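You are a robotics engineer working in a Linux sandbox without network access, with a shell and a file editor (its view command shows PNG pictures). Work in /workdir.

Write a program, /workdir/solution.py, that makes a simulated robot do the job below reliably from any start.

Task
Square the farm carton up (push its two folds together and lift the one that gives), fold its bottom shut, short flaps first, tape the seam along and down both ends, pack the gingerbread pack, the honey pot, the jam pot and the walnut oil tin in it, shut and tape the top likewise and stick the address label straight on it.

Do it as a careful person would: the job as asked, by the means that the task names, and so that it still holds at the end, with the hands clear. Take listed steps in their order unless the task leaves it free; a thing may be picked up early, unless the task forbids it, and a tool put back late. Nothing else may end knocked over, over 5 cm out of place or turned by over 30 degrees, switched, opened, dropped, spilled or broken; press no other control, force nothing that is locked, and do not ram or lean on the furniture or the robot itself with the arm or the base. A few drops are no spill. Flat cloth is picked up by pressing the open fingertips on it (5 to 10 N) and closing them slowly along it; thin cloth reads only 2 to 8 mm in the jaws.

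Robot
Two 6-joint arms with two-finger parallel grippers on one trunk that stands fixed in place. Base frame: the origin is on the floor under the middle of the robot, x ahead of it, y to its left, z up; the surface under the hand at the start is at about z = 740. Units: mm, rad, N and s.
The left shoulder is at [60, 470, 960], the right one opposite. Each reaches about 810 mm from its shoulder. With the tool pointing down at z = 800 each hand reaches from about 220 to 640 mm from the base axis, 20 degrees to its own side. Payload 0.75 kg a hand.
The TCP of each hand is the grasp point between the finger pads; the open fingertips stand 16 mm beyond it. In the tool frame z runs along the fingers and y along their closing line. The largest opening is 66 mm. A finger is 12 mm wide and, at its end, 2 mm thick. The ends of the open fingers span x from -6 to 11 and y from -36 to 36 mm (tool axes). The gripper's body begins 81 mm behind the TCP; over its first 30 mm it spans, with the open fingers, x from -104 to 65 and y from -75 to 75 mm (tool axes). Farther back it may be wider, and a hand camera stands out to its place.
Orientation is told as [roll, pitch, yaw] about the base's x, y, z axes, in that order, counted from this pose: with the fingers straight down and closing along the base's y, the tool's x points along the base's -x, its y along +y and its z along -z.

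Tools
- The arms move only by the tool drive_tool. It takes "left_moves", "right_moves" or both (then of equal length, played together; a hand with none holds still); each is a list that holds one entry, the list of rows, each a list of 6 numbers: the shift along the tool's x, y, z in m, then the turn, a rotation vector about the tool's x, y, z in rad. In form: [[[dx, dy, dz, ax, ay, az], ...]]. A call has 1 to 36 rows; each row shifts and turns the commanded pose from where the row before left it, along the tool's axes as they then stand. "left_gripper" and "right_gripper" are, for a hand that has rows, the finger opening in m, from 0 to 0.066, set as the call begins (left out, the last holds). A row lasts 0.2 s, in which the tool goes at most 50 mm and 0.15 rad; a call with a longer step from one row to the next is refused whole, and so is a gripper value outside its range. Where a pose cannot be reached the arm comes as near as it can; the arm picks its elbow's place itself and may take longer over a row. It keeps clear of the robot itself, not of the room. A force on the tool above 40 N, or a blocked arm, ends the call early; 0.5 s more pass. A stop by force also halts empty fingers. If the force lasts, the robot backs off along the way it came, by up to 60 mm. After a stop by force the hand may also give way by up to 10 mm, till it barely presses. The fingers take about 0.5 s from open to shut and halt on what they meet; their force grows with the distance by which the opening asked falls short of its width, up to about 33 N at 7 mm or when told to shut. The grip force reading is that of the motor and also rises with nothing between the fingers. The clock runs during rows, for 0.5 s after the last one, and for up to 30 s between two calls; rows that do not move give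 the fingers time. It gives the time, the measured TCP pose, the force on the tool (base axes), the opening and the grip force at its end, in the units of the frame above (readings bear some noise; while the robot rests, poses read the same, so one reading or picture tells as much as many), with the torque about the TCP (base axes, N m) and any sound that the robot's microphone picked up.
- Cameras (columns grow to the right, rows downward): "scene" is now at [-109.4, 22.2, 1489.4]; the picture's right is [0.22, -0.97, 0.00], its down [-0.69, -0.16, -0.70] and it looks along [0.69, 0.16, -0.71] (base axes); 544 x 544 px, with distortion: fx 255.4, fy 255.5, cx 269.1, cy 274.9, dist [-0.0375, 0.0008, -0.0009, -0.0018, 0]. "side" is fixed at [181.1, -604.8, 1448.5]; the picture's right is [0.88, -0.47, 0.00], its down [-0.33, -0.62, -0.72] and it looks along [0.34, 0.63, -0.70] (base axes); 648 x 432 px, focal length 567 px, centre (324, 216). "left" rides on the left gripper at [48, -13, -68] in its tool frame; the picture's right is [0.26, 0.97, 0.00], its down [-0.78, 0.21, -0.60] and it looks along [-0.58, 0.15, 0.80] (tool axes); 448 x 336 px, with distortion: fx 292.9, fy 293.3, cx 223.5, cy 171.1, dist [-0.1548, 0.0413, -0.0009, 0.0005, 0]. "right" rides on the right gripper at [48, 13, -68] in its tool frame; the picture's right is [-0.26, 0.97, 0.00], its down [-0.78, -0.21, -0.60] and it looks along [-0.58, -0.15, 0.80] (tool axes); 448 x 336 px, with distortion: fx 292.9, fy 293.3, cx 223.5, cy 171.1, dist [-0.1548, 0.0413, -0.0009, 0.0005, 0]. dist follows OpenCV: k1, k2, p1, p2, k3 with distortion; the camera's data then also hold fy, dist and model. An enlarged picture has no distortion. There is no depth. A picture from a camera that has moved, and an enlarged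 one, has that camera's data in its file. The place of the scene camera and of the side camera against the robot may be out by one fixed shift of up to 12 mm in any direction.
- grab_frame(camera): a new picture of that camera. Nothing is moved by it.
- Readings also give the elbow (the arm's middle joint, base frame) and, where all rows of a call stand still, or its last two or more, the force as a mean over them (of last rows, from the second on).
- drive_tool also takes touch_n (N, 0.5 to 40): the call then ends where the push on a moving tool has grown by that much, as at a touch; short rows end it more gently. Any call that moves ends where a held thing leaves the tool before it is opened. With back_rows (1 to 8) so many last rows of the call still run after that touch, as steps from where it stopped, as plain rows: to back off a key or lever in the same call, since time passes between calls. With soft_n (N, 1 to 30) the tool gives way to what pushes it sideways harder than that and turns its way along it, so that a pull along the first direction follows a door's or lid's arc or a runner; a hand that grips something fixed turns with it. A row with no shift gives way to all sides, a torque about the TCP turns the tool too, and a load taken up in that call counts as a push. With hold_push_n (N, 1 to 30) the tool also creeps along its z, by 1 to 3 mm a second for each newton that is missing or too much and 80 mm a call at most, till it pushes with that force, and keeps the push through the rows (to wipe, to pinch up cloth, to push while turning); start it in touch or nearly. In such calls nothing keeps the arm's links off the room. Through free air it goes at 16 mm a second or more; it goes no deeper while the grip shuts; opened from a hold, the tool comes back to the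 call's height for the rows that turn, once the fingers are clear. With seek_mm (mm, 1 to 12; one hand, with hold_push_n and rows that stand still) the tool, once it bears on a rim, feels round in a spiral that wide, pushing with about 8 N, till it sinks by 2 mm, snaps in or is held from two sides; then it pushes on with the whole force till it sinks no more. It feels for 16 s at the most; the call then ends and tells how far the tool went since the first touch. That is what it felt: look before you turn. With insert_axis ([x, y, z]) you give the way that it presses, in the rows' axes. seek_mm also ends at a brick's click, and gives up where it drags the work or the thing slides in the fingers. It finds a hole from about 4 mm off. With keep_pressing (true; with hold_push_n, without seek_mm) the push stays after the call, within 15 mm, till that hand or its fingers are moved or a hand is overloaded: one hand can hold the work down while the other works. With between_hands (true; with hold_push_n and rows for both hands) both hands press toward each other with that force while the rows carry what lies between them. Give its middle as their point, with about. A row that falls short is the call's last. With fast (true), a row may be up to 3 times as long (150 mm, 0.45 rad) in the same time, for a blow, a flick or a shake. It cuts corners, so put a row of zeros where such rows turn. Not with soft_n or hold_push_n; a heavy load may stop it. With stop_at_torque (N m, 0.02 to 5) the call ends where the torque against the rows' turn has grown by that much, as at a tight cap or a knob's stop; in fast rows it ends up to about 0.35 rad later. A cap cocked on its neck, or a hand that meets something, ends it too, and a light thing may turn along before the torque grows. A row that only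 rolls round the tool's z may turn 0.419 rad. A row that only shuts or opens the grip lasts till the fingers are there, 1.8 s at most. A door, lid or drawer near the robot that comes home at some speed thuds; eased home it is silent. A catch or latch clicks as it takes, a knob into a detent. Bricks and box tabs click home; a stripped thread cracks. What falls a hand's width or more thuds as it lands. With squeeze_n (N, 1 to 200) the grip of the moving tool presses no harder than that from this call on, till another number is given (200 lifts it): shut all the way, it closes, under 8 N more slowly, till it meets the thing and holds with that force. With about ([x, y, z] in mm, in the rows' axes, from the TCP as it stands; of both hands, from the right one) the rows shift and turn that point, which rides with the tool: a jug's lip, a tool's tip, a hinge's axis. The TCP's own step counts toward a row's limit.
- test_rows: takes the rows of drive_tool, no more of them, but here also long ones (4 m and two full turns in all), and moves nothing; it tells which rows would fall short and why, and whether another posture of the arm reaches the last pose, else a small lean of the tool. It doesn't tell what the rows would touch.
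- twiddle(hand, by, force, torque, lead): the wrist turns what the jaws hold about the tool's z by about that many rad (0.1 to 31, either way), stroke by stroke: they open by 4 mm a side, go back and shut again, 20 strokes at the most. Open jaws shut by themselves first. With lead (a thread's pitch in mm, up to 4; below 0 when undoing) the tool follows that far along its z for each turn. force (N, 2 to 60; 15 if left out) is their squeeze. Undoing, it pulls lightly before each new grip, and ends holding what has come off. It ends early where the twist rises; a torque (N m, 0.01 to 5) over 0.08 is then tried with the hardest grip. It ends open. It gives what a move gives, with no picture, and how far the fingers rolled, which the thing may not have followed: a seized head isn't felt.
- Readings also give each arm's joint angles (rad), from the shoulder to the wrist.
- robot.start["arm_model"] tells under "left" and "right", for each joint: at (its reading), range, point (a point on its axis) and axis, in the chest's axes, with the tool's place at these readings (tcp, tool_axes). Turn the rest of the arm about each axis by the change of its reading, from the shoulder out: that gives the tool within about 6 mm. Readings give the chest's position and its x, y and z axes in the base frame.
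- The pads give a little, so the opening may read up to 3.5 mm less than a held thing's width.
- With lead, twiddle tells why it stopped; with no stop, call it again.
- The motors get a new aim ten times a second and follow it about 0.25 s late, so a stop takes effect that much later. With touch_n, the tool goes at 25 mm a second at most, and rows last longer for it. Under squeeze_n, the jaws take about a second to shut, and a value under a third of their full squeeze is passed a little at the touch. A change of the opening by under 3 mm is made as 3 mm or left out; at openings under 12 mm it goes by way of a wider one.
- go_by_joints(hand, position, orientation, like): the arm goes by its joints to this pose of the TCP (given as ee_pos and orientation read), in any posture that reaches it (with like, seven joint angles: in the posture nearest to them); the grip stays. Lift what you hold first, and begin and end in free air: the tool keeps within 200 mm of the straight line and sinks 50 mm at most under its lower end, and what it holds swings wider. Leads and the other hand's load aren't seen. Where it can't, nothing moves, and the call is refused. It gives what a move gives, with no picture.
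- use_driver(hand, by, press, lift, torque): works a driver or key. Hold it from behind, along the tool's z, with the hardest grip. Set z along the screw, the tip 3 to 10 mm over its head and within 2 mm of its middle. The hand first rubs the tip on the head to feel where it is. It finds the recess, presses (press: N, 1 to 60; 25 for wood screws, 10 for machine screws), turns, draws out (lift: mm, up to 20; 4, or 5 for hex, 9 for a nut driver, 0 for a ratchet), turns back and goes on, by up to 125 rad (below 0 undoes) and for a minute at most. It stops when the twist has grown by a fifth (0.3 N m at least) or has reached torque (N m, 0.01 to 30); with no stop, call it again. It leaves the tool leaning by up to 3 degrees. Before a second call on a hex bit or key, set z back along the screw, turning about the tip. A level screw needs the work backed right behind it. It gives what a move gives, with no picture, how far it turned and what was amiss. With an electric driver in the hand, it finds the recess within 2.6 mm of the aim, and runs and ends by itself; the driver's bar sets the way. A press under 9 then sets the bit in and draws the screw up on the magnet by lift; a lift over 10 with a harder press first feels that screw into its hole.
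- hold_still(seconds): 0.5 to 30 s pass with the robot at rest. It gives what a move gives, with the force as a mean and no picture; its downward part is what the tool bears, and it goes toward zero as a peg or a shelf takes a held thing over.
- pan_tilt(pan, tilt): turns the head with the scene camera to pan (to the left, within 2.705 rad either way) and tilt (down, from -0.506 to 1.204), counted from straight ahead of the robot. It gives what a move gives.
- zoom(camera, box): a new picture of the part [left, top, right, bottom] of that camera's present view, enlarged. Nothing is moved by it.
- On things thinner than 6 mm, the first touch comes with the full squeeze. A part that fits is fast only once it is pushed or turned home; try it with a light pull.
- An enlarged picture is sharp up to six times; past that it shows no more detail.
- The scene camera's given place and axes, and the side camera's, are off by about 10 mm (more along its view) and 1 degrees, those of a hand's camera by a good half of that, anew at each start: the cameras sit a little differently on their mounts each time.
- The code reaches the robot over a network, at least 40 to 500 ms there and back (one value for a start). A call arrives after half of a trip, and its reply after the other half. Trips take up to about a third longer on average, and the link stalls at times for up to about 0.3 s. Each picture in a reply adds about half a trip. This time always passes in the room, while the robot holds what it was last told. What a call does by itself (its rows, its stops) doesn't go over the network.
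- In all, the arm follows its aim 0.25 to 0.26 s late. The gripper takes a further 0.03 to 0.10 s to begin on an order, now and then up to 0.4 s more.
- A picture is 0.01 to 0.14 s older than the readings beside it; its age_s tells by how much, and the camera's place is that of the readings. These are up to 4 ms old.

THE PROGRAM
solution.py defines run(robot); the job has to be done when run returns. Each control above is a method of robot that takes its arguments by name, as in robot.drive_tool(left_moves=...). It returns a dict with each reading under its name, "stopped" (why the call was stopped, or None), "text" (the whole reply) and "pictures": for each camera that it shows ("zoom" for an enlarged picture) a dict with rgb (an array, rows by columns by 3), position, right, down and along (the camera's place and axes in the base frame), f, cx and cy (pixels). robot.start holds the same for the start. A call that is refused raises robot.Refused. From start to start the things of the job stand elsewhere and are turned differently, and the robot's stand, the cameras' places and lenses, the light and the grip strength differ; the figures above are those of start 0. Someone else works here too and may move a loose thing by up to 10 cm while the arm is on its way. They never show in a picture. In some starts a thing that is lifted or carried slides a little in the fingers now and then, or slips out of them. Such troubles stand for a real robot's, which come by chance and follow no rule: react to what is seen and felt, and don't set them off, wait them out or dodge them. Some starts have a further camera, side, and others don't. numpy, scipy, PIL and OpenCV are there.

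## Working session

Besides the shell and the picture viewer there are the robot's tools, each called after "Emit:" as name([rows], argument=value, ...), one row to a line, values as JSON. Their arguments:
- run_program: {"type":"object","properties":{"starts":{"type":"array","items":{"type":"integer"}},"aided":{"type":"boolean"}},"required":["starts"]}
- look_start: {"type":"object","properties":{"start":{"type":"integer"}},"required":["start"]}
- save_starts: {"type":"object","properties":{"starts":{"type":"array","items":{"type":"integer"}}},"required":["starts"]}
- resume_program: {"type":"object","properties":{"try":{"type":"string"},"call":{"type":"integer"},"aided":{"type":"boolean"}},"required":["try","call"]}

Start 0 reads:
time: 0.0
left_ee_pos: [417.9, 267.0, 1000.2]
left_orientation: [0.004, 0.011, 0.0]
left_wrist_force: [-0.4, -1.2, 0.7]
left_moment: [0.0, 0.04, -0.04]
left_width: 66.0
left_finger_force: 0.1
left_joint angles: [0.515, 0.195, 0.0, 1.517, 0.002, 1.44, 0.515]
left_elbow: [162.1, 411.8, 1242.9]
right_ee_pos: [282.8, -62.8, 1061.6]
right_orientation: [-0.012, 0.005, 0.003]
right_wrist_force: [0.6, 0.8, 0.2]
right_moment: [-0.03, 0.02, 0.0]
right_width: 66.0
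right_finger_force: 0.0
right_joint angles: [1.07, 0.396, 0.0, 1.018, 0.0, 1.742, 1.066]
right_elbow: [141.9, -320.0, 1214.1]
chest position: [0.0, 0.0, 960.0]
chest axes: [[1.0, 0.0004, 0.0], [-0.0004, 1.0, 0.0], [0.0, 0.0, 1.0]]
head pan, tilt: [0.223, 0.791]
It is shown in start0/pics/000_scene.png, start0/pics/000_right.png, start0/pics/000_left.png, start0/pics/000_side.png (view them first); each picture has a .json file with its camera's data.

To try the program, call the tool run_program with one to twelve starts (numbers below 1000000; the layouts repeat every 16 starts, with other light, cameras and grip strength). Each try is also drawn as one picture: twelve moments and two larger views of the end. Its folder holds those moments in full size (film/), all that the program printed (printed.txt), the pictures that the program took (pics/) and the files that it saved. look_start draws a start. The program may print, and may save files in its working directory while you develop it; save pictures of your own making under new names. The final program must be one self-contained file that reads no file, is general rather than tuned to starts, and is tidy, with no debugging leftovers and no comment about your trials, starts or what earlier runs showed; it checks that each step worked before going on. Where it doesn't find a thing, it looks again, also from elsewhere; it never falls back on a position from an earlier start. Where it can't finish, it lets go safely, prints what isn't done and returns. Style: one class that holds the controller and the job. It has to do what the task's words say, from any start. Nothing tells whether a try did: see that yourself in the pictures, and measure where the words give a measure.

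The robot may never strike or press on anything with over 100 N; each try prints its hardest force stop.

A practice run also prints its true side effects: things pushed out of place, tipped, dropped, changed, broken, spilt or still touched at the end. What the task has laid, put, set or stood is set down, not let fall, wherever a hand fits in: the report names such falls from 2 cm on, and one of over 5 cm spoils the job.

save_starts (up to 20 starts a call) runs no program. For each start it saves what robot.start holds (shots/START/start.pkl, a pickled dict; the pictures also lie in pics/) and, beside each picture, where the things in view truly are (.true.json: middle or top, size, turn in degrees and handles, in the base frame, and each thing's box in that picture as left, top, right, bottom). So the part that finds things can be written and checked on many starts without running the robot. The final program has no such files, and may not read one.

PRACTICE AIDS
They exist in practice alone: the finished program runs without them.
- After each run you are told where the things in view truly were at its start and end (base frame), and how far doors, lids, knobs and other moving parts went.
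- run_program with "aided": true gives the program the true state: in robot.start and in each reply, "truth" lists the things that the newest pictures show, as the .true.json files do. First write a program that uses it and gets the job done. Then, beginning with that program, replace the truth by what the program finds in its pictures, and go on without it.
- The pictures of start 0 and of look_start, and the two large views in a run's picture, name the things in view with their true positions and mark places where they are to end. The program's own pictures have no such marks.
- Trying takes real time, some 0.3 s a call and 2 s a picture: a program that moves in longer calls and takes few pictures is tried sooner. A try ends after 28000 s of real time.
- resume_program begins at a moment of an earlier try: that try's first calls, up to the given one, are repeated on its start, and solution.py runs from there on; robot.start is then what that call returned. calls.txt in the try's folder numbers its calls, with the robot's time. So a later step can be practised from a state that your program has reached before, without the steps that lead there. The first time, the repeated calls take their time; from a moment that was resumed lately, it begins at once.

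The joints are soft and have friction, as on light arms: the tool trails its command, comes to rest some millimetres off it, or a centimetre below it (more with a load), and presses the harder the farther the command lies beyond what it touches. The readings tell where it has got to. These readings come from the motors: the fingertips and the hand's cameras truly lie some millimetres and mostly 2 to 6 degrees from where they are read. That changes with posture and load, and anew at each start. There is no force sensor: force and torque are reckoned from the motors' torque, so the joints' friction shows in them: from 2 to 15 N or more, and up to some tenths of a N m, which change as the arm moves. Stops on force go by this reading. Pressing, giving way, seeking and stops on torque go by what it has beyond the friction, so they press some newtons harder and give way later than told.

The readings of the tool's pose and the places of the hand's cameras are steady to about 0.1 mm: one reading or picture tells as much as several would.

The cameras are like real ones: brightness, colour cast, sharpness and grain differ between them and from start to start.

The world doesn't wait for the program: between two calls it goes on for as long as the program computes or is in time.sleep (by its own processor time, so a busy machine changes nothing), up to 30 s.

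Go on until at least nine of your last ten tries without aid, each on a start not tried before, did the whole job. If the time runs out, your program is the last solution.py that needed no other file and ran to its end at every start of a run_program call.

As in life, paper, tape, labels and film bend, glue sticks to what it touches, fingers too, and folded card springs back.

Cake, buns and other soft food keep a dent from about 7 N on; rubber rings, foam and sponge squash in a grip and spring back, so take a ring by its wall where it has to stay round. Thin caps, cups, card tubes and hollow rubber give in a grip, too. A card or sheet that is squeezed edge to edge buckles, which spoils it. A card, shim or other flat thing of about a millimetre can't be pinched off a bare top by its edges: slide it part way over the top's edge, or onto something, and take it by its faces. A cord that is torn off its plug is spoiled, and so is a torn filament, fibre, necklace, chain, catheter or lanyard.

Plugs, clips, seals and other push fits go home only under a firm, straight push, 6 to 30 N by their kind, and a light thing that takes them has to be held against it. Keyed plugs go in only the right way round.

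```bash
cd /workdir; ls -laR . | head -50; cat start0/pics/*.json; nproc; free -g; python3 --version
```

```text
.:
total 16
drwxr-xr-x  4 agent agent 4096 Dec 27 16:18 .
drwxr-xr-x 22 root  root  4096 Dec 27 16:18 ..
drwxr-xr-x  2 agent agent 4096 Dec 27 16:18 pics
drwxr-xr-x  3 agent agent 4096 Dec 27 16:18 start0

./pics:
total 8
drwxr-xr-x 2 agent agent 4096 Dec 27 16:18 .
drwxr-xr-x 4 agent agent 4096 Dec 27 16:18 ..

./start0:
total 12
drwxr-xr-x 3 agent agent 4096 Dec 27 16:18 .
drwxr-xr-x 4 agent agent 4096 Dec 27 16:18 ..
drwxr-xr-x 2 agent agent 4096 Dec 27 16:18 pics

./start0/pics:
total 1104
drwxr-xr-x 2 agent agent   4096 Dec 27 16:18 .
drwxr-xr-x 3 agent agent   4096 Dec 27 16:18 ..
-rw-r--r-- 1 agent agent    274 Jan  1  1970 000_left.json
-rw-r--r-- 1 agent agent 163826 Jan  1  1970 000_left.png
-rw-r--r-- 1 agent agent    276 Jan  1  1970 000_right.json
-rw-r--r-- 1 agent agent 195096 Jan  1  1970 000_right.png
-rw-r--r-- 1 agent agent    273 Jan  1  1970 000_scene.json
-rw-r--r-- 1 agent agent 355316 Jan  1  1970 000_scene.png
-rw-r--r-- 1 agent agent    196 Jan  1  1970 000_side.json
-rw-r--r-- 1 agent agent 386509 Jan  1  1970 000_side.png
{"position": [370.4, 254.1, 1068.4], "right": [-0.2552, 0.9669, 0.007], "down": [0.7815, 0.2019, 0.5903], "along": [0.5694, 0.1562, -0.8071], "f": 292.9, "cx": 223.5, "cy": 171.1, "fy": 293.3, "dist": [-0.1548, 0.0413, -0.0009, 0.0005, 0], "model": "radial", "age_s": 0.084}{"position": [235.3, -48.9, 1129.7], "right": [0.2541, 0.9671, -0.0119], "down": [0.7792, -0.1974, 0.5948], "along": [0.573, -0.1605, -0.8037], "f": 292.9, "cx": 223.5, "cy": 171.1, "fy": 293.3, "dist": [-0.1548, 0.0413, -0.0009, 0.0005, 0], "model": "radial", "age_s": 0.086}{"position": [-109.4, 22.2, 1489.4], "right": [0.2222, -0.975, 0.0], "down":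 [-0.6932, -0.158, -0.7032], "along": [0.6856, 0.1563, -0.711], "f": 255.4, "cx": 269.1, "cy": 274.9, "fy": 255.5, "dist": [-0.0375, 0.0008, -0.0009, -0.0018, 0], "model": "radial", "age_s": 0.093}{"position": [181.1, -604.8, 1448.5], "right": [0.8836, -0.4682, 0.0], "down": [-0.3264, -0.6161, -0.7169], "along": [0.3356, 0.6335, -0.6972], "f": 567.2, "cx": 324.0, "cy": 216.0, "age_s": 0.09}2
               total        used        free      shared  buff/cache   available
Mem:               3           0           3           0           0           3
Swap:              0           0           0
Python 3.13.15
```

View /workdir/start0/pics/000_scene.png

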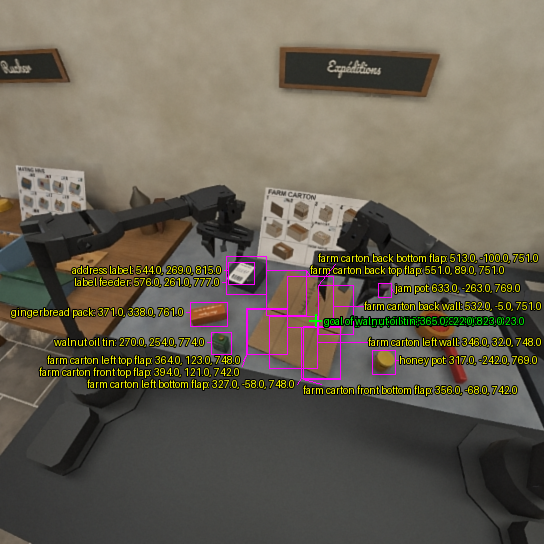

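View /workdir/start0/pics/000_side.png

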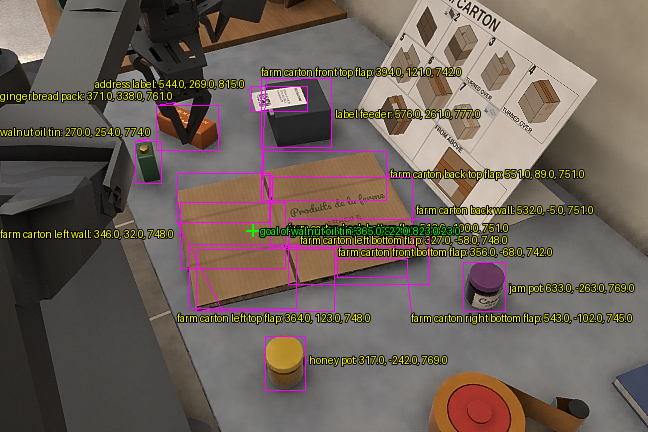

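View /workdir/start0/pics/000_left.png

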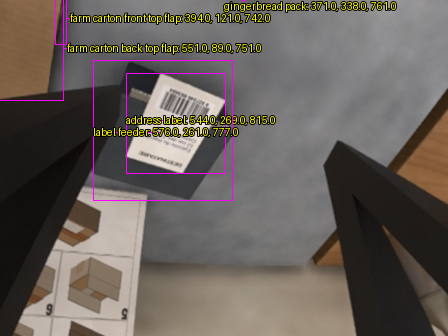

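View /workdir/start0/pics/000_right.png

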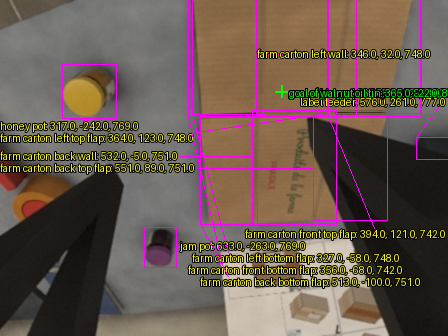

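Emit:
save_starts(starts=[0,1,2,3,4,5,6,7,8,9,10,11,12,13,14,15])

```text
shots/0: start.pkl, pics/000_scene.true.json, pics/000_right.true.json, pics/000_left.true.json, pics/000_side.true.json
shots/1: start.pkl, pics/000_scene.true.json, pics/000_right.true.json, pics/000_left.true.json, pics/000_side.true.json
shots/2: start.pkl, pics/000_scene.true.json, pics/000_right.true.json, pics/000_left.true.json, pics/000_side.true.json
shots/3: start.pkl, pics/000_scene.true.json, pics/000_right.true.json, pics/000_left.true.json, pics/000_side.true.json
shots/4: start.pkl, pics/000_scene.true.json, pics/000_right.true.json, pics/000_left.true.json, pics/000_side.true.json
shots/5: start.pkl, pics/000_scene.true.json, pics/000_right.true.json, pics/000_left.true.json, pics/000_side.true.json
shots/6: start.pkl, pics/000_scene.true.json, pics/000_right.true.json, pics/000_left.true.json, pics/000_side.true.json
shots/7: start.pkl, pics/000_scene.true.json, pics/000_right.true.json, pics/000_left.true.json, pics/000_side.true.json
shots/8: start.pkl, pics/000_scene.true.json, pics/000_right.true.json, pics/000_left.true.json, pics/000_side.true.json
shots/9: start.pkl, pics/000_scene.true.json, pics/000_right.true.json, pics/000_left.true.json, pics/000_side.true.json
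shots/10: start.pkl, pics/000_scene.true.json, pics/000_right.true.json, pics/000_left.true.json, pics/000_side.true.json
shots/11: start.pkl, pics/000_scene.true.json, pics/000_right.true.json, pics/000_left.true.json, pics/000_side.true.json
shots/12: start.pkl, pics/000_scene.true.json, pics/000_right.true.json, pics/000_left.true.json, pics/000_side.true.json
shots/13: start.pkl, pics/000_scene.true.json, pics/000_right.true.json, pics/000_left.true.json, pics/000_side.true.json
shots/14: start.pkl, pics/000_scene.true.json, pics/000_right.true.json, pics/000_left.true.json, pics/000_side.true.json
shots/15: start.pkl, pics/000_scene.true.json, pics/000_right.true.json, pics/000_left.true.json, pics/000_side.true.json
```

```bash
cd /workdir; ls shots/0 shots/0/pics; python3 -c "
import json
d=json.load(open('shots/0/pics/000_scene.true.json'))
print(type(d))
for t in (d if isinstance(d,list) else d.items()): print(t)
import pickle
s=pickle.load(open('shots/0/start.pkl','rb'))
for k,v in s.items():
    if k!='pictures': print(k,v)
for k,v in s['pictures'].items(): print(k,{a:(b if a!='rgb' else b.shape) for a,b in v.items()})
"
```

```text
shots/0:
pics
start.pkl

shots/0/pics:
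000_left.json
000_left.png
000_left.true.json
000_right.json
000_right.png
000_right.true.json
000_scene.json
000_scene.png
000_scene.true.json
000_side.json
000_side.png
000_side.true.json
<class 'dict'>
('time_s', 0.0)
('things', [{'name': 'gingerbread pack', 'centre': [371.0, 338.0, 761.0], 'size': [120.0, 48.0, 42.0], 'yaw': 119.0, 'tilt': 0, 'foot_top_z': [740.0, 782.0], 'box': [190, 302, 227, 326]}, {'name': 'farm carton inside', 'top': [365.0, -22.0, 823.0], 'size': [208.0, 148.0], 'yaw': -11.0}, {'name': 'honey pot', 'centre': [317.0, -242.0, 769.0], 'size': [52.0, 52.0, 58.0], 'yaw': 121.0, 'tilt': 0, 'foot_top_z': [740.0, 798.0], 'box': [372, 350, 395, 374]}, {'name': 'jam pot', 'centre': [633.0, -263.0, 769.0], 'size': [52.0, 52.0, 58.0], 'yaw': -9.0, 'tilt': 0, 'foot_top_z': [740.0, 798.0], 'box': [378, 283, 391, 297]}, {'name': 'walnut oil tin', 'centre': [270.0, 254.0, 774.0], 'size': [48.0, 30.0, 69.0], 'yaw': -99.0, 'tilt': 0, 'foot_top_z': [740.0, 809.0], 'box': [211, 332, 231, 354]}, {'name': 'address label', 'centre': [544.0, 269.0, 815.0], 'size': [64.0, 100.0, 0.0], 'yaw': -104.0, 'tilt': 0, 'foot_top_z': [814.0, 816.0], 'box': [228, 262, 254, 284]}, {'name': 'label feeder', 'centre': [576.0, 261.0, 777.0], 'size': [120.0, 118.0, 75.0], 'yaw': -104.0, 'tilt': 0, 'foot_top_z': [740.0, 815.0], 'box': [226, 256, 266, 294]}, {'name': 'farm carton left top flap', 'centre': [364.0, 123.0, 748.0], 'handles': [[370.0, 155.0, 748.0]], 'moves': 'turns', 'axis': [-0.98, 0.2, -0.03], 'pivot': [356.0, 83.0, 748.0], 'now': 0.0, 'shut_open': [90.0, 0.0], 'box': [247, 309, 287, 354]}, {'name': 'farm carton front top flap', 'centre': [394.0, 121.0, 742.0], 'handles': [[400.0, 153.0, 742.0]], 'moves': 'turns', 'axis': [0.98, -0.2, 0.0], 'pivot': [386.0, 81.0, 742.0],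 'now': 0.0, 'shut_open': [90.0, 0.0], 'box': [246, 308, 287, 354]}, {'name': 'farm carton left bottom flap', 'centre': [327.0, -58.0, 748.0], 'handles': [[346.0, -95.0, 749.0]], 'moves': 'turns', 'axis': [0.98, -0.2, 0.03], 'pivot': [335.0, -18.0, 748.0], 'now': 0.0, 'shut_open': [90.0, 0.0], 'box': [301, 327, 340, 378]}, {'name': 'farm carton front bottom flap', 'centre': [356.0, -68.0, 742.0], 'handles': [[315.0, -93.0, 742.0]], 'moves': 'turns', 'axis': [-0.98, 0.2, 0.0], 'pivot': [364.0, -28.0, 742.0], 'now': 0.0, 'shut_open': [90.0, 0.0], 'box': [303, 326, 340, 379]}, {'name': 'farm carton back top flap', 'centre': [551.0, 89.0, 751.0], 'handles': [[557.0, 121.0, 751.0]], 'moves': 'turns', 'axis': [-0.98, 0.2, 0.0], 'pivot': [543.0, 49.0, 751.0], 'now': 0.0, 'shut_open': [90.0, 0.0], 'box': [266, 270, 306, 315]}, {'name': 'farm carton left wall', 'centre': [346.0, 32.0, 748.0], 'moves': 'turns', 'axis': [-0.2, -0.98, 0.0], 'pivot': [424.0, 17.0, 749.0], 'now': 2.0, 'shut_open': [90.0, 0.0], 'box': [269, 316, 317, 368]}, {'name': 'farm carton back wall', 'centre': [532.0, -5.0, 751.0], 'moves': 'turns', 'axis': [-0.2, -0.98, 0.0], 'pivot': [640.0, -27.0, 749.0], 'now': 178.0, 'shut_open': [90.0, 0.0], 'box': [287, 276, 333, 327]}, {'name': 'farm carton back bottom flap', 'centre': [513.0, -100.0, 751.0], 'handles': [[541.0, -138.0, 751.0]], 'moves': 'turns', 'axis': [0.98, -0.2, 0.0], 'pivot': [521.0, -60.0, 751.0], 'now': 0.0, 'shut_open': [90.0, 0.0], 'box': [318, 285, 353, 334]}, {'name': 'farm carton right bottom flap', 'centre': [543.0, -102.0, 745.0], 'handles': [[512.0, -128.0, 744.0]], 'moves': 'turns', 'axis': [-0.98, 0.2, -0.03], 'pivot': [551.0, -62.0, 745.0], 'now': -0.0, 'shut_open': [90.0, 0.0]}])
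stopped None
text time: 0.0
left_ee_pos: [417.9, 267.0, 1000.2]
left_orientation: [0.004, 0.011, 0.0]
left_wrist_force: [-0.4, -1.2, 0.7]
left_moment: [0.0, 0.04, -0.04]
left_width: 66.0
left_finger_force: 0.1
left_joint angles: [0.515, 0.195, 0.0, 1.517, 0.002, 1.44, 0.515]
left_elbow: [162.1, 411.8, 1242.9]
right_ee_pos: [282.8, -62.8, 1061.6]
right_orientation: [-0.012, 0.005, 0.003]
right_wrist_force: [0.6, 0.8, 0.2]
right_moment: [-0.03, 0.02, 0.0]
right_width: 66.0
right_finger_force: 0.0
right_joint angles: [1.07, 0.396, 0.0, 1.018, 0.0, 1.742, 1.066]
right_elbow: [141.9, -320.0, 1214.1]
chest position: [0.0, 0.0, 960.0]
chest axes: [[1.0, 0.0004, 0.0], [-0.0004, 1.0, 0.0], [0.0, 0.0, 1.0]]
head pan, tilt: [0.223, 0.791]
time 0.0
left_ee_pos [417.9, 267.0, 1000.2]
left_orientation [0.004, 0.011, 0.0]
left_wrist_force [-0.4, -1.2, 0.7]
left_moment [0.0, 0.04, -0.04]
left_width 66.0
left_finger_force 0.1
left_joint angles [0.515, 0.195, 0.0, 1.517, 0.002, 1.44, 0.515]
left_elbow [162.1, 411.8, 1242.9]
right_ee_pos [282.8, -62.8, 1061.6]
right_orientation [-0.012, 0.005, 0.003]
right_wrist_force [0.6, 0.8, 0.2]
right_moment [-0.03, 0.02, 0.0]
right_width 66.0
right_finger_force 0.0
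right_joint angles [1.07, 0.396, 0.0, 1.018, 0.0, 1.742, 1.066]
right_elbow [141.9, -320.0, 1214.1]
chest position [0.0, 0.0, 960.0]
chest axes [[1.0, 0.0004, 0.0], [-0.0004, 1.0, 0.0], [0.0, 0.0, 1.0]]
head pan, tilt [0.223, 0.791]
arm_model {'left': {'at': [0.51557, 0.19635, 0.0, 1.51687, 0.00157, 1.4399, 0.51452], 'range': [[-3.05433, 3.05433], [-1.81514, 1.22173], [0.0, 0.0], [0.03491, 3.10669], [-3.05433, 3.05433], [-1.8326, 2.19911], [-3.05433, 3.05433]], 'point': [[60.0, 470.0, -48.0], [60.0, 470.0, 0.0], [60.0, 470.0, 0.0], [161.7, 412.4, 282.6], [334.0, 314.7, 254.3], [420.1, 265.9, 240.1], [419.0, 266.4, 135.3]], 'axis': [[0.0, 0.0, -1.0], [0.493, 0.87, 0.0], [0.0, 0.0, 0.0], [0.493, 0.87, 0.0], [-0.8612, 0.4881, 0.1418], [0.4929, 0.8701, -0.0015], [0.0107, -0.0043, 0.9999]], 'slides': [False, False, False, False, False, False, False], 'tcp': [418.0, 266.8, 40.3], 'tool_axes': [[-1.0, 0.0001, 0.0099], [0.0001, 1.0, 0.0043], [-0.0099, 0.0043, -0.9999]]}, 'right': {'at': [1.07024, 0.39532, 0.0, 1.01735, 0.00017, 1.74219, 1.06675], 'range': [[-3.05433, 3.05433], [-1.81514, 1.22173], [0.0, 0.0], [0.03491, 3.10669], [-3.05433, 3.05433], [-1.8326, 2.19911], [-3.05433, 3.05433]], 'point': [[60.0, -470.0, -48.1], [60.0, -470.0, 0.0], [60.0, -470.0, 0.0], [141.8, -320.4, 253.9], [236.6, -147.1, 285.4], [284.0, -60.5, 301.2], [283.3, -61.7, 196.4]], 'axis': [[0.0, 0.0, 1.0], [-0.8773, 0.4799, 0.0], [0.0, 0.0, 0.0], [-0.8773, 0.4799, 0.0], [0.4739, 0.8664, 0.1575], [-0.8773, 0.4799, 0.0001], [-0.0064, -0.0115, -0.9999]], 'slides': [False, False, False, False, False, False, False], 'tcp': [282.8, -62.8, 101.4], 'tool_axes': [[-1.0, -0.0027, 0.0057], [-0.0027, 0.9999, -0.0115], [-0.0056, -0.0115, -0.9999]]}}
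scene {'position': array([-109.4,   22.2, 1489.4]), 'right': array([ 0.2222, -0.975 ,  0.    ]), 'down': array([-0.6932, -0.158 , -0.7032]), 'along': array([ 0.6856,  0.1563, -0.711 ]), 'f': 255.4, 'cx': 269.1, 'cy': 274.9, 'fy': 255.5, 'dist': array([-0.0375,  0.0008, -0.0009, -0.0018,  0.    ]), 'model': 'radial', 'age_s': 0.093, 'rgb': (544, 544, 3)}
right {'position': array([ 235.3,  -48.9, 1129.7]), 'right': array([ 0.2541,  0.9671, -0.0119]), 'down': array([ 0.7792, -0.1974,  0.5948]), 'along': array([ 0.573 , -0.1605, -0.8037]), 'f': 292.9, 'cx': 223.5, 'cy': 171.1, 'fy': 293.3, 'dist': array([-0.1548,  0.0413, -0.0009,  0.0005,  0.    ]), 'model': 'radial', 'age_s': 0.086, 'rgb': (336, 448, 3)}
left {'position': array([ 370.4,  254.1, 1068.4]), 'right': array([-0.2552,  0.9669,  0.007 ]), 'down': array([0.7815, 0.2019, 0.5903]), 'along': array([ 0.5694,  0.1562, -0.8071]), 'f': 292.9, 'cx': 223.5, 'cy': 171.1, 'fy': 293.3, 'dist': array([-0.1548,  0.0413, -0.0009,  0.0005,  0.    ]), 'model': 'radial', 'age_s': 0.084, 'rgb': (336, 448, 3)}
side {'position': array([ 181.1, -604.8, 1448.5]), 'right': array([ 0.8836, -0.4682,  0.    ]), 'down': array([-0.3264, -0.6161, -0.7169]), 'along': array([ 0.3356,  0.6335, -0.6972]), 'f': 567.2, 'cx': 324.0, 'cy': 216.0, 'age_s': 0.09, 'rgb': (432, 648, 3)}
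```

```bash
cd /workdir; mkdir -p tmp; cat > tmp/mont.py <<'E'
import pickle, numpy as np, json
from PIL import Image
ims=[]
for i in range(16):
    s=pickle.load(open(f'shots/{i}/start.pkl','rb'))
    im=Image.fromarray(s['pictures']['scene']['rgb']).crop((100,170,544,450))
    ims.append(im)
    print(i, list(s['pictures']), s['head pan, tilt'], s['pictures']['scene']['position'], s['left_ee_pos'], s['right_ee_pos'], s['chest position'])
W,H=ims[0].size
M=Image.new('RGB',(W*4,H*4))
for i,im in enumerate(ims): M.paste(im,((i%4)*W,(i//4)*H))
M.save('tmp/m.png')
E
python3 tmp/mont.py
python3 - <<'E'
import json,glob
for i in range(16):
    T={}
    for f in glob.glob(f'/workdir/shots/{i}/pics/*.true.json'):
        for t in json.load(open(f))['things']: T[t['name']]=t
    print('---',i)
    for k,t in sorted(T.items()):
        if 'flap' in k: continue
        print('  ',k,t.get('centre',t.get('top')),t.get('size'),t.get('yaw'),t.get('pivot',''),t.get('now',''))
E
```

```text
0 ['scene', 'right', 'left', 'side'] [0.223, 0.791] [-109.4   22.2 1489.4] [417.9, 267.0, 1000.2] [282.8, -62.8, 1061.6] [0.0, 0.0, 960.0]
1 ['scene', 'right', 'left', 'side'] [-0.182, 1.068] [-130.   -14.2 1464.4] [348.2, 63.8, 971.1] [336.1, -249.1, 1100.2] [-0.0, -0.0, 960.0]
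2 ['scene', 'right', 'left', 'side'] [0.099, 0.749] [-104.7   10.2 1493.6] [323.0, 145.7, 1005.3] [320.5, -149.5, 1027.9] [0.0, -0.0, 960.0]
3 ['scene', 'right', 'left', 'side'] [-0.127, 0.984] [-122.1  -10.8 1471.2] [384.2, 165.3, 972.7] [268.8, -108.6, 1072.4] [0.0, 0.1, 959.9]
4 ['scene', 'right', 'left', 'side'] [0.101, 0.785] [-107.1   10.2 1489.9] [401.8, 259.6, 1012.8] [353.5, -25.0, 996.2] [-0.1, 0.0, 960.0]
5 ['scene', 'right', 'left', 'side'] [-0.03, 1.077] [-129.5   -2.2 1463.7] [336.2, 111.6, 999.3] [320.4, -150.4, 1048.1] [0.2, 0.0, 960.2]
6 ['scene', 'right', 'left', 'side'] [0.091, 0.845] [-110.9    8.7 1484.1] [348.8, 292.3, 1066.7] [350.8, -51.7, 1019.5] [-0.2, -0.0, 960.1]
7 ['scene', 'right', 'left', 'side'] [0.009, 0.838] [-1.1010e+02  8.0000e-01  1.4847e+03] [276.3, 88.7, 1090.4] [336.1, -110.7, 1035.7] [-0.2, -0.2, 960.2]
8 ['scene', 'right', 'left', 'side'] [-0.035, 1.025] [-124.9   -2.9 1468. ] [342.0, 91.9, 1032.9] [305.1, -180.1, 1072.9] [0.0, 0.0, 960.1]
9 ['scene', 'right', 'left', 'side'] [0.068, 1.073] [-129.4    5.2 1464. ] [380.1, 174.7, 993.1] [347.1, -69.3, 971.2] [0.1, 0.1, 960.0]
10 ['scene', 'right', 'left', 'side'] [-0.12, 1.087] [-130.9   -9.2 1463.1] [344.9, 81.1, 1026.6] [360.2, -213.0, 1038.6] [-0.0, -0.2, 959.9]
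11 ['scene', 'right', 'left', 'side'] [-0.099, 1.04] [-126.5   -8.  1466.7] [311.7, 731.3, 1017.7] [321.2, -148.2, 1007.1] [-0.0, 0.2, 960.1]
12 ['scene', 'right', 'left', 'side'] [-0.028, 1.002] [-122.9   -2.4 1469.8] [389.8, 151.6, 971.8] [313.6, -164.9, 1084.5] [0.1, 0.1, 959.9]
13 ['scene', 'right', 'left', 'side'] [0.25, 0.82] [-112.    24.2 1486.4] [364.4, 205.9, 1051.9] [283.5, -58.3, 1059.8] [0.1, 0.2, 960.0]
14 ['scene', 'right', 'left', 'side'] [-0.133, 0.791] [-107.7  -13.3 1489.4] [348.4, 61.5, 971.1] [426.5, -337.1, 1068.1] [-0.0, -0.1, 960.0]
15 ['scene', 'right', 'left', 'side'] [0.068, 0.827] [-109.6    6.7 1485.7] [363.5, 206.3, 1009.6] [276.8, -85.9, 1063.6] [-0.0, 0.1, 960.0]
--- 0
   address label [544.0, 269.0, 815.0] [64.0, 100.0, 0.0] -104.0  
   farm carton back wall [532.0, -5.0, 751.0] None None [640.0, -27.0, 749.0] 178.0
   farm carton inside [365.0, -22.0, 823.0] [208.0, 148.0] -11.0  
   farm carton left wall [346.0, 32.0, 748.0] None None [424.0, 17.0, 749.0] 2.0
   gingerbread pack [371.0, 338.0, 761.0] [120.0, 48.0, 42.0] 119.0  
   honey pot [317.0, -242.0, 769.0] [52.0, 52.0, 58.0] 121.0  
   jam pot [633.0, -263.0, 769.0] [52.0, 52.0, 58.0] -9.0  
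   label feeder [576.0, 261.0, 777.0] [120.0, 118.0, 75.0] -104.0  
   walnut oil tin [270.0, 254.0, 774.0] [48.0, 30.0, 69.0] -99.0  
--- 1
   address label [548.0, 150.0, 815.0] [64.0, 100.0, 0.0] -90.0  
   farm carton [450.0, -90.0, 742.0] [220.0, 111.0, 4.0] -90.0  
   farm carton back wall [450.0, -250.0, 751.0] None None [450.0, -360.0, 749.0] 178.0
   farm carton inside [400.0, -90.0, 823.0] [208.0, 148.0] -90.0  
   farm carton left wall [450.0, -60.0, 748.0] None None [450.0, -140.0, 749.0] 2.0
   farm carton right wall [450.0, -280.0, 745.0] None None [450.0, -200.0, 743.0] 2.0
   gingerbread pack [327.0, 157.0, 761.0] [120.0, 48.0, 42.0] 119.0  
   honey pot [379.0, -433.0, 769.0] [52.0, 52.0, 58.0] -105.0  
   jam pot [498.0, -404.0, 769.0] [52.0, 52.0, 58.0] 65.0  
   label feeder [581.0, 150.0, 777.0] [120.0, 118.0, 75.0] -90.0  
   walnut oil tin [377.0, 294.0, 774.0] [48.0, 30.0, 69.0] -36.0  
--- 2
   address label [554.0, 194.0, 815.0] [64.0, 100.0, 0.0] -92.0  
   farm carton [449.0, 17.0, 742.0] [220.0, 111.0, 4.0] -93.0  
   farm carton back wall [441.0, -142.0, 751.0] None None [435.0, -252.0, 749.0] 178.0
   farm carton inside [400.0, 20.0, 823.0] [208.0, 148.0] -93.0  
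   farm carton left wall [451.0, 47.0, 748.0] None None [446.0, -33.0, 749.0] 2.0
   farm carton right wall [439.0, -173.0, 745.0] None None [443.0, -93.0, 743.0] 2.0
   gingerbread pack [274.0, 55.0, 761.0] [120.0, 48.0, 42.0] 98.0  
   honey pot [322.0, -289.0, 769.0] [52.0, 52.0, 58.0] -107.0  
   jam pot [443.0, -315.0, 769.0] [52.0, 52.0, 58.0] -101.0  
   walnut oil tin [444.0, 340.0, 774.0] [48.0, 30.0, 69.0] 4.0  
--- 3
   address label [483.0, 212.0, 815.0] [64.0, 100.0, 0.0] -63.0  
   farm carton back wall [285.0, -92.0, 751.0] None None [176.0, -106.0, 749.0] 178.0
   farm carton inside [437.0, -23.0, 823.0] [208.0, 148.0] -173.0  
   farm carton left wall [473.0, -68.0, 748.0] None None [394.0, -78.0, 749.0] 2.0
   gingerbread pack [309.0, 289.0, 761.0] [120.0, 48.0, 42.0] -1.0  
   honey pot [238.0, -318.0, 769.0] [52.0, 52.0, 58.0] 131.0  
   jam pot [433.0, -260.0, 769.0] [52.0, 52.0, 58.0] -171.0  
   label feeder [512.0, 227.0, 777.0] [120.0, 118.0, 75.0] -63.0  
   walnut oil tin [292.0, 142.0, 774.0] [48.0, 30.0, 69.0] -47.0  
--- 4
   address label [539.0, 184.0, 815.0] [64.0, 100.0, 0.0] -72.0  
   farm carton [353.0, 99.0, 742.0] [220.0, 111.0, 4.0] -107.0  
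   farm carton back wall [305.0, -53.0, 751.0] None None [272.0, -158.0, 749.0] 178.0
   farm carton inside [306.0, 114.0, 823.0] [208.0, 148.0] -107.0  
   farm carton left wall [362.0, 128.0, 748.0] None None [338.0, 52.0, 749.0] 2.0
   gingerbread pack [310.0, 414.0, 761.0] [120.0, 48.0, 42.0] 126.0  
   honey pot [361.0, -263.0, 769.0] [52.0, 52.0, 58.0] 77.0  
   jam pot [251.0, -282.0, 769.0] [52.0, 52.0, 58.0] -79.0  
   label feeder [570.0, 195.0, 777.0] [120.0, 118.0, 75.0] -72.0  
   walnut oil tin [342.0, 295.0, 774.0] [48.0, 30.0, 69.0] 13.0  
--- 5
   address label [469.0, 261.0, 815.0] [64.0, 100.0, 0.0] -82.0  
   farm carton [435.0, -48.0, 742.0] [220.0, 111.0, 4.0] -94.0  
   farm carton back wall [424.0, -208.0, 751.0] None None [417.0, -317.0, 749.0] 178.0
   farm carton inside [385.0, -45.0, 823.0] [208.0, 148.0] -94.0  
   farm carton left wall [436.0, -18.0, 748.0] None None [431.0, -98.0, 749.0] 2.0
   gingerbread pack [317.0, 349.0, 761.0] [120.0, 48.0, 42.0] 128.0  
   honey pot [341.0, -358.0, 769.0] [52.0, 52.0, 58.0] 92.0  
   jam pot [490.0, -348.0, 769.0] [52.0, 52.0, 58.0] -120.0  
   label feeder [502.0, 265.0, 777.0] [120.0, 118.0, 75.0] -82.0  
   walnut oil tin [268.0, 179.0, 774.0] [48.0, 30.0, 69.0] 74.0  
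--- 6
   address label [383.0, 306.0, 815.0] [64.0, 100.0, 0.0] -75.0  
   farm carton [339.0, 80.0, 742.0] [220.0, 111.0, 4.0] -99.0  
   farm carton back wall [314.0, -78.0, 751.0] None None [296.0, -186.0, 749.0] 178.0
   farm carton inside [290.0, 88.0, 823.0] [208.0, 148.0] -99.0  
   farm carton left wall [344.0, 110.0, 748.0] None None [331.0, 31.0, 749.0] 2.0
   gingerbread pack [251.0, 327.0, 761.0] [120.0, 48.0, 42.0] -13.0  
   honey pot [218.0, -236.0, 769.0] [52.0, 52.0, 58.0] 55.0  
   jam pot [384.0, -225.0, 769.0] [52.0, 52.0, 58.0] -70.0  
   label feeder [415.0, 315.0, 777.0] [120.0, 118.0, 75.0] -75.0  
   walnut oil tin [313.0, 449.0, 774.0] [48.0, 30.0, 69.0] -149.0  
--- 7
   address label [470.0, 186.0, 815.0] [64.0, 100.0, 0.0] -92.0  
   farm carton [355.0, 1.0, 742.0] [220.0, 111.0, 4.0] -98.0  
   farm carton back wall [333.0, -158.0, 751.0] None None [318.0, -267.0, 749.0] 178.0
   farm carton inside [306.0, 8.0, 823.0] [208.0, 148.0] -98.0  
   farm carton left wall [359.0, 31.0, 748.0] None None [348.0, -49.0, 749.0] 2.0
   gingerbread pack [386.0, 346.0, 761.0] [120.0, 48.0, 42.0] -158.0  
   honey pot [367.0, -349.0, 769.0] [52.0, 52.0, 58.0] 76.0  
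   jam pot [553.0, -354.0, 769.0] [52.0, 52.0, 58.0] -130.0  
   label feeder [503.0, 184.0, 777.0] [120.0, 118.0, 75.0] -92.0  
   walnut oil tin [630.0, 96.0, 774.0] [48.0, 30.0, 69.0] 21.0  
--- 8
   address label [548.0, 200.0, 815.0] [64.0, 100.0, 0.0] -90.0  
   farm carton [450.0, -40.0, 742.0] [220.0, 111.0, 4.0] -90.0  
   farm carton back wall [450.0, -200.0, 751.0] None None [450.0, -310.0, 749.0] 178.0
   farm carton inside [400.0, -40.0, 823.0] [208.0, 148.0] -90.0  
   farm carton left wall [450.0, -10.0, 748.0] None None [450.0, -90.0, 749.0] 2.0
   farm carton right wall [450.0, -230.0, 745.0] None None [450.0, -150.0, 743.0] 2.0
   gingerbread pack [372.0, 336.0, 761.0] [120.0, 48.0, 42.0] 129.0  
   honey pot [328.0, -372.0, 769.0] [52.0, 52.0, 58.0] -177.0  
   jam pot [514.0, -386.0, 769.0] [52.0, 52.0, 58.0] -32.0  
   label feeder [581.0, 200.0, 777.0] [120.0, 118.0, 75.0] -90.0  
   walnut oil tin [431.0, 117.0, 774.0] [48.0, 30.0, 69.0] 152.0  
--- 9
   address label [447.0, 257.0, 815.0] [64.0, 100.0, 0.0] -76.0  
   farm carton [438.0, 39.0, 742.0] [220.0, 111.0, 4.0] -104.0  
   farm carton back wall [400.0, -117.0, 751.0] None None [374.0, -223.0, 749.0] 178.0
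   farm carton inside [390.0, 50.0, 823.0] [208.0, 148.0] -104.0  
   farm carton left wall [446.0, 68.0, 748.0] None None [426.0, -10.0, 749.0] 2.0
   gingerbread pack [307.0, 352.0, 761.0] [120.0, 48.0, 42.0] -106.0  
   honey pot [291.0, -316.0, 769.0] [52.0, 52.0, 58.0] -117.0  
   jam pot [568.0, -313.0, 769.0] [52.0, 52.0, 58.0] -39.0  
   label feeder [479.0, 265.0, 777.0] [120.0, 118.0, 75.0] -76.0  
   walnut oil tin [287.0, 227.0, 774.0] [48.0, 30.0, 69.0] 71.0  
--- 10
   address label [539.0, 67.0, 815.0] [64.0, 100.0, 0.0] -81.0  
   farm carton [274.0, -55.0, 742.0] [220.0, 111.0, 4.0] -68.0  
   farm carton back wall [334.0, -203.0, 751.0] None None [376.0, -304.0, 749.0] 178.0
   farm carton inside [228.0, -74.0, 823.0] [208.0, 148.0] -68.0  
   farm carton left wall [262.0, -27.0, 748.0] None None [293.0, -101.0, 749.0] 2.0
   gingerbread pack [279.0, 168.0, 761.0] [120.0, 48.0, 42.0] 160.0  
   honey pot [214.0, -417.0, 769.0] [52.0, 52.0, 58.0] 2.0  
   jam pot [308.0, -415.0, 769.0] [52.0, 52.0, 58.0] -97.0  
   label feeder [572.0, 72.0, 777.0] [120.0, 118.0, 75.0] -81.0  
   leaflet [679.0, -241.0, 873.0] [420.0, 193.0, 265.0] -104.0  
   walnut oil tin [340.0, 261.0, 774.0] [48.0, 30.0, 69.0] 65.0  
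--- 11
   address label [525.0, 265.0, 815.0] [64.0, 100.0, 0.0] -120.0  
   farm carton [311.0, 41.0, 742.0] [220.0, 111.0, 4.0] -99.0  
   farm carton back wall [287.0, -117.0, 751.0] None None [270.0, -225.0, 749.0] 178.0
   farm carton inside [262.0, 49.0, 823.0] [208.0, 148.0] -99.0  
   farm carton left wall [315.0, 71.0, 748.0] None None [303.0, -8.0, 749.0] 2.0
   gingerbread pack [387.0, 260.0, 761.0] [120.0, 48.0, 42.0] 153.0  
   honey pot [315.0, -330.0, 769.0] [52.0, 52.0, 58.0] -44.0  
   jam pot [462.0, -335.0, 769.0] [52.0, 52.0, 58.0] -163.0  
   leaflet [651.0, -180.0, 873.0] [420.0, 193.0, 265.0] -87.0  
   walnut oil tin [571.0, 112.0, 774.0] [48.0, 30.0, 69.0] 166.0  
--- 12
   address label [498.0, 200.0, 815.0] [64.0, 100.0, 0.0] -90.0  
   farm carton [400.0, -40.0, 742.0] [220.0, 111.0, 4.0] -90.0  
   farm carton back wall [400.0, -200.0, 751.0] None None [400.0, -310.0, 749.0] 178.0
   farm carton inside [350.0, -40.0, 823.0] [208.0, 148.0] -90.0  
   farm carton left wall [400.0, -10.0, 748.0] None None [400.0, -90.0, 749.0] 2.0
   gingerbread pack [360.0, 322.0, 761.0] [120.0, 48.0, 42.0] -69.0  
   honey pot [310.0, -380.0, 769.0] [52.0, 52.0, 58.0] -90.0  
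   jam pot [384.0, -382.0, 769.0] [52.0, 52.0, 58.0] -62.0  
   label feeder [531.0, 200.0, 777.0] [120.0, 118.0, 75.0] -90.0  
   walnut oil tin [252.0, 181.0, 774.0] [48.0, 30.0, 69.0] 102.0  
--- 13
   address label [520.0, 270.0, 815.0] [64.0, 100.0, 0.0] -67.0  
   farm carton back wall [336.0, -113.0, 751.0] None None [358.0, -221.0, 749.0] 178.0
   farm carton inside [255.0, 34.0, 823.0] [208.0, 148.0] -78.0  
   farm carton left wall [298.0, 73.0, 748.0] None None [314.0, -5.0, 749.0] 2.0
   farm carton right wall [342.0, -142.0, 745.0] None None [326.0, -64.0, 743.0] 2.0
   gingerbread pack [252.0, 254.0, 761.0] [120.0, 48.0, 42.0] -9.0  
   honey pot [326.0, -258.0, 769.0] [52.0, 52.0, 58.0] -73.0  
   jam pot [480.0, -259.0, 769.0] [52.0, 52.0, 58.0] -63.0  
   walnut oil tin [340.0, 421.0, 774.0] [48.0, 30.0, 69.0] -41.0  
--- 14
   address label [634.0, 120.0, 815.0] [64.0, 100.0, 0.0] -64.0  
   farm carton [473.0, -89.0, 742.0] [220.0, 111.0, 4.0] -88.0  
   farm carton back wall [480.0, -249.0, 751.0] None None [484.0, -359.0, 749.0] 178.0
   farm carton inside [424.0, -91.0, 823.0] [208.0, 148.0] -88.0  
   farm carton left wall [472.0, -59.0, 748.0] None None [475.0, -139.0, 749.0] 2.0
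   gingerbread pack [352.0, 246.0, 761.0] [120.0, 48.0, 42.0] -10.0  
   honey pot [360.0, -451.0, 769.0] [52.0, 52.0, 58.0] -60.0  
   jam pot [452.0, -417.0, 769.0] [52.0, 52.0, 58.0] -36.0  
   label feeder [663.0, 134.0, 777.0] [120.0, 118.0, 75.0] -64.0  
   walnut oil tin [383.0, 86.0, 774.0] [48.0, 30.0, 69.0] -2.0  
--- 15
   address label [475.0, 212.0, 815.0] [64.0, 100.0, 0.0] -90.0  
   farm carton [333.0, 18.0, 742.0] [220.0, 111.0, 4.0] -95.0  
   farm carton back wall [319.0, -141.0, 751.0] None None [309.0, -251.0, 749.0] 178.0
   farm carton inside [283.0, 22.0, 823.0] [208.0, 148.0] -95.0  
   farm carton left wall [336.0, 48.0, 748.0] None None [328.0, -32.0, 749.0] 2.0
   gingerbread pack [268.0, 350.0, 761.0] [120.0, 48.0, 42.0] -80.0  
   honey pot [379.0, -346.0, 769.0] [52.0, 52.0, 58.0] -155.0  
   jam pot [284.0, -328.0, 769.0] [52.0, 52.0, 58.0] 17.0  
   label feeder [508.0, 212.0, 777.0] [120.0, 118.0, 75.0] -90.0  
   walnut oil tin [287.0, 206.0, 774.0] [48.0, 30.0, 69.0] -134.0  
```

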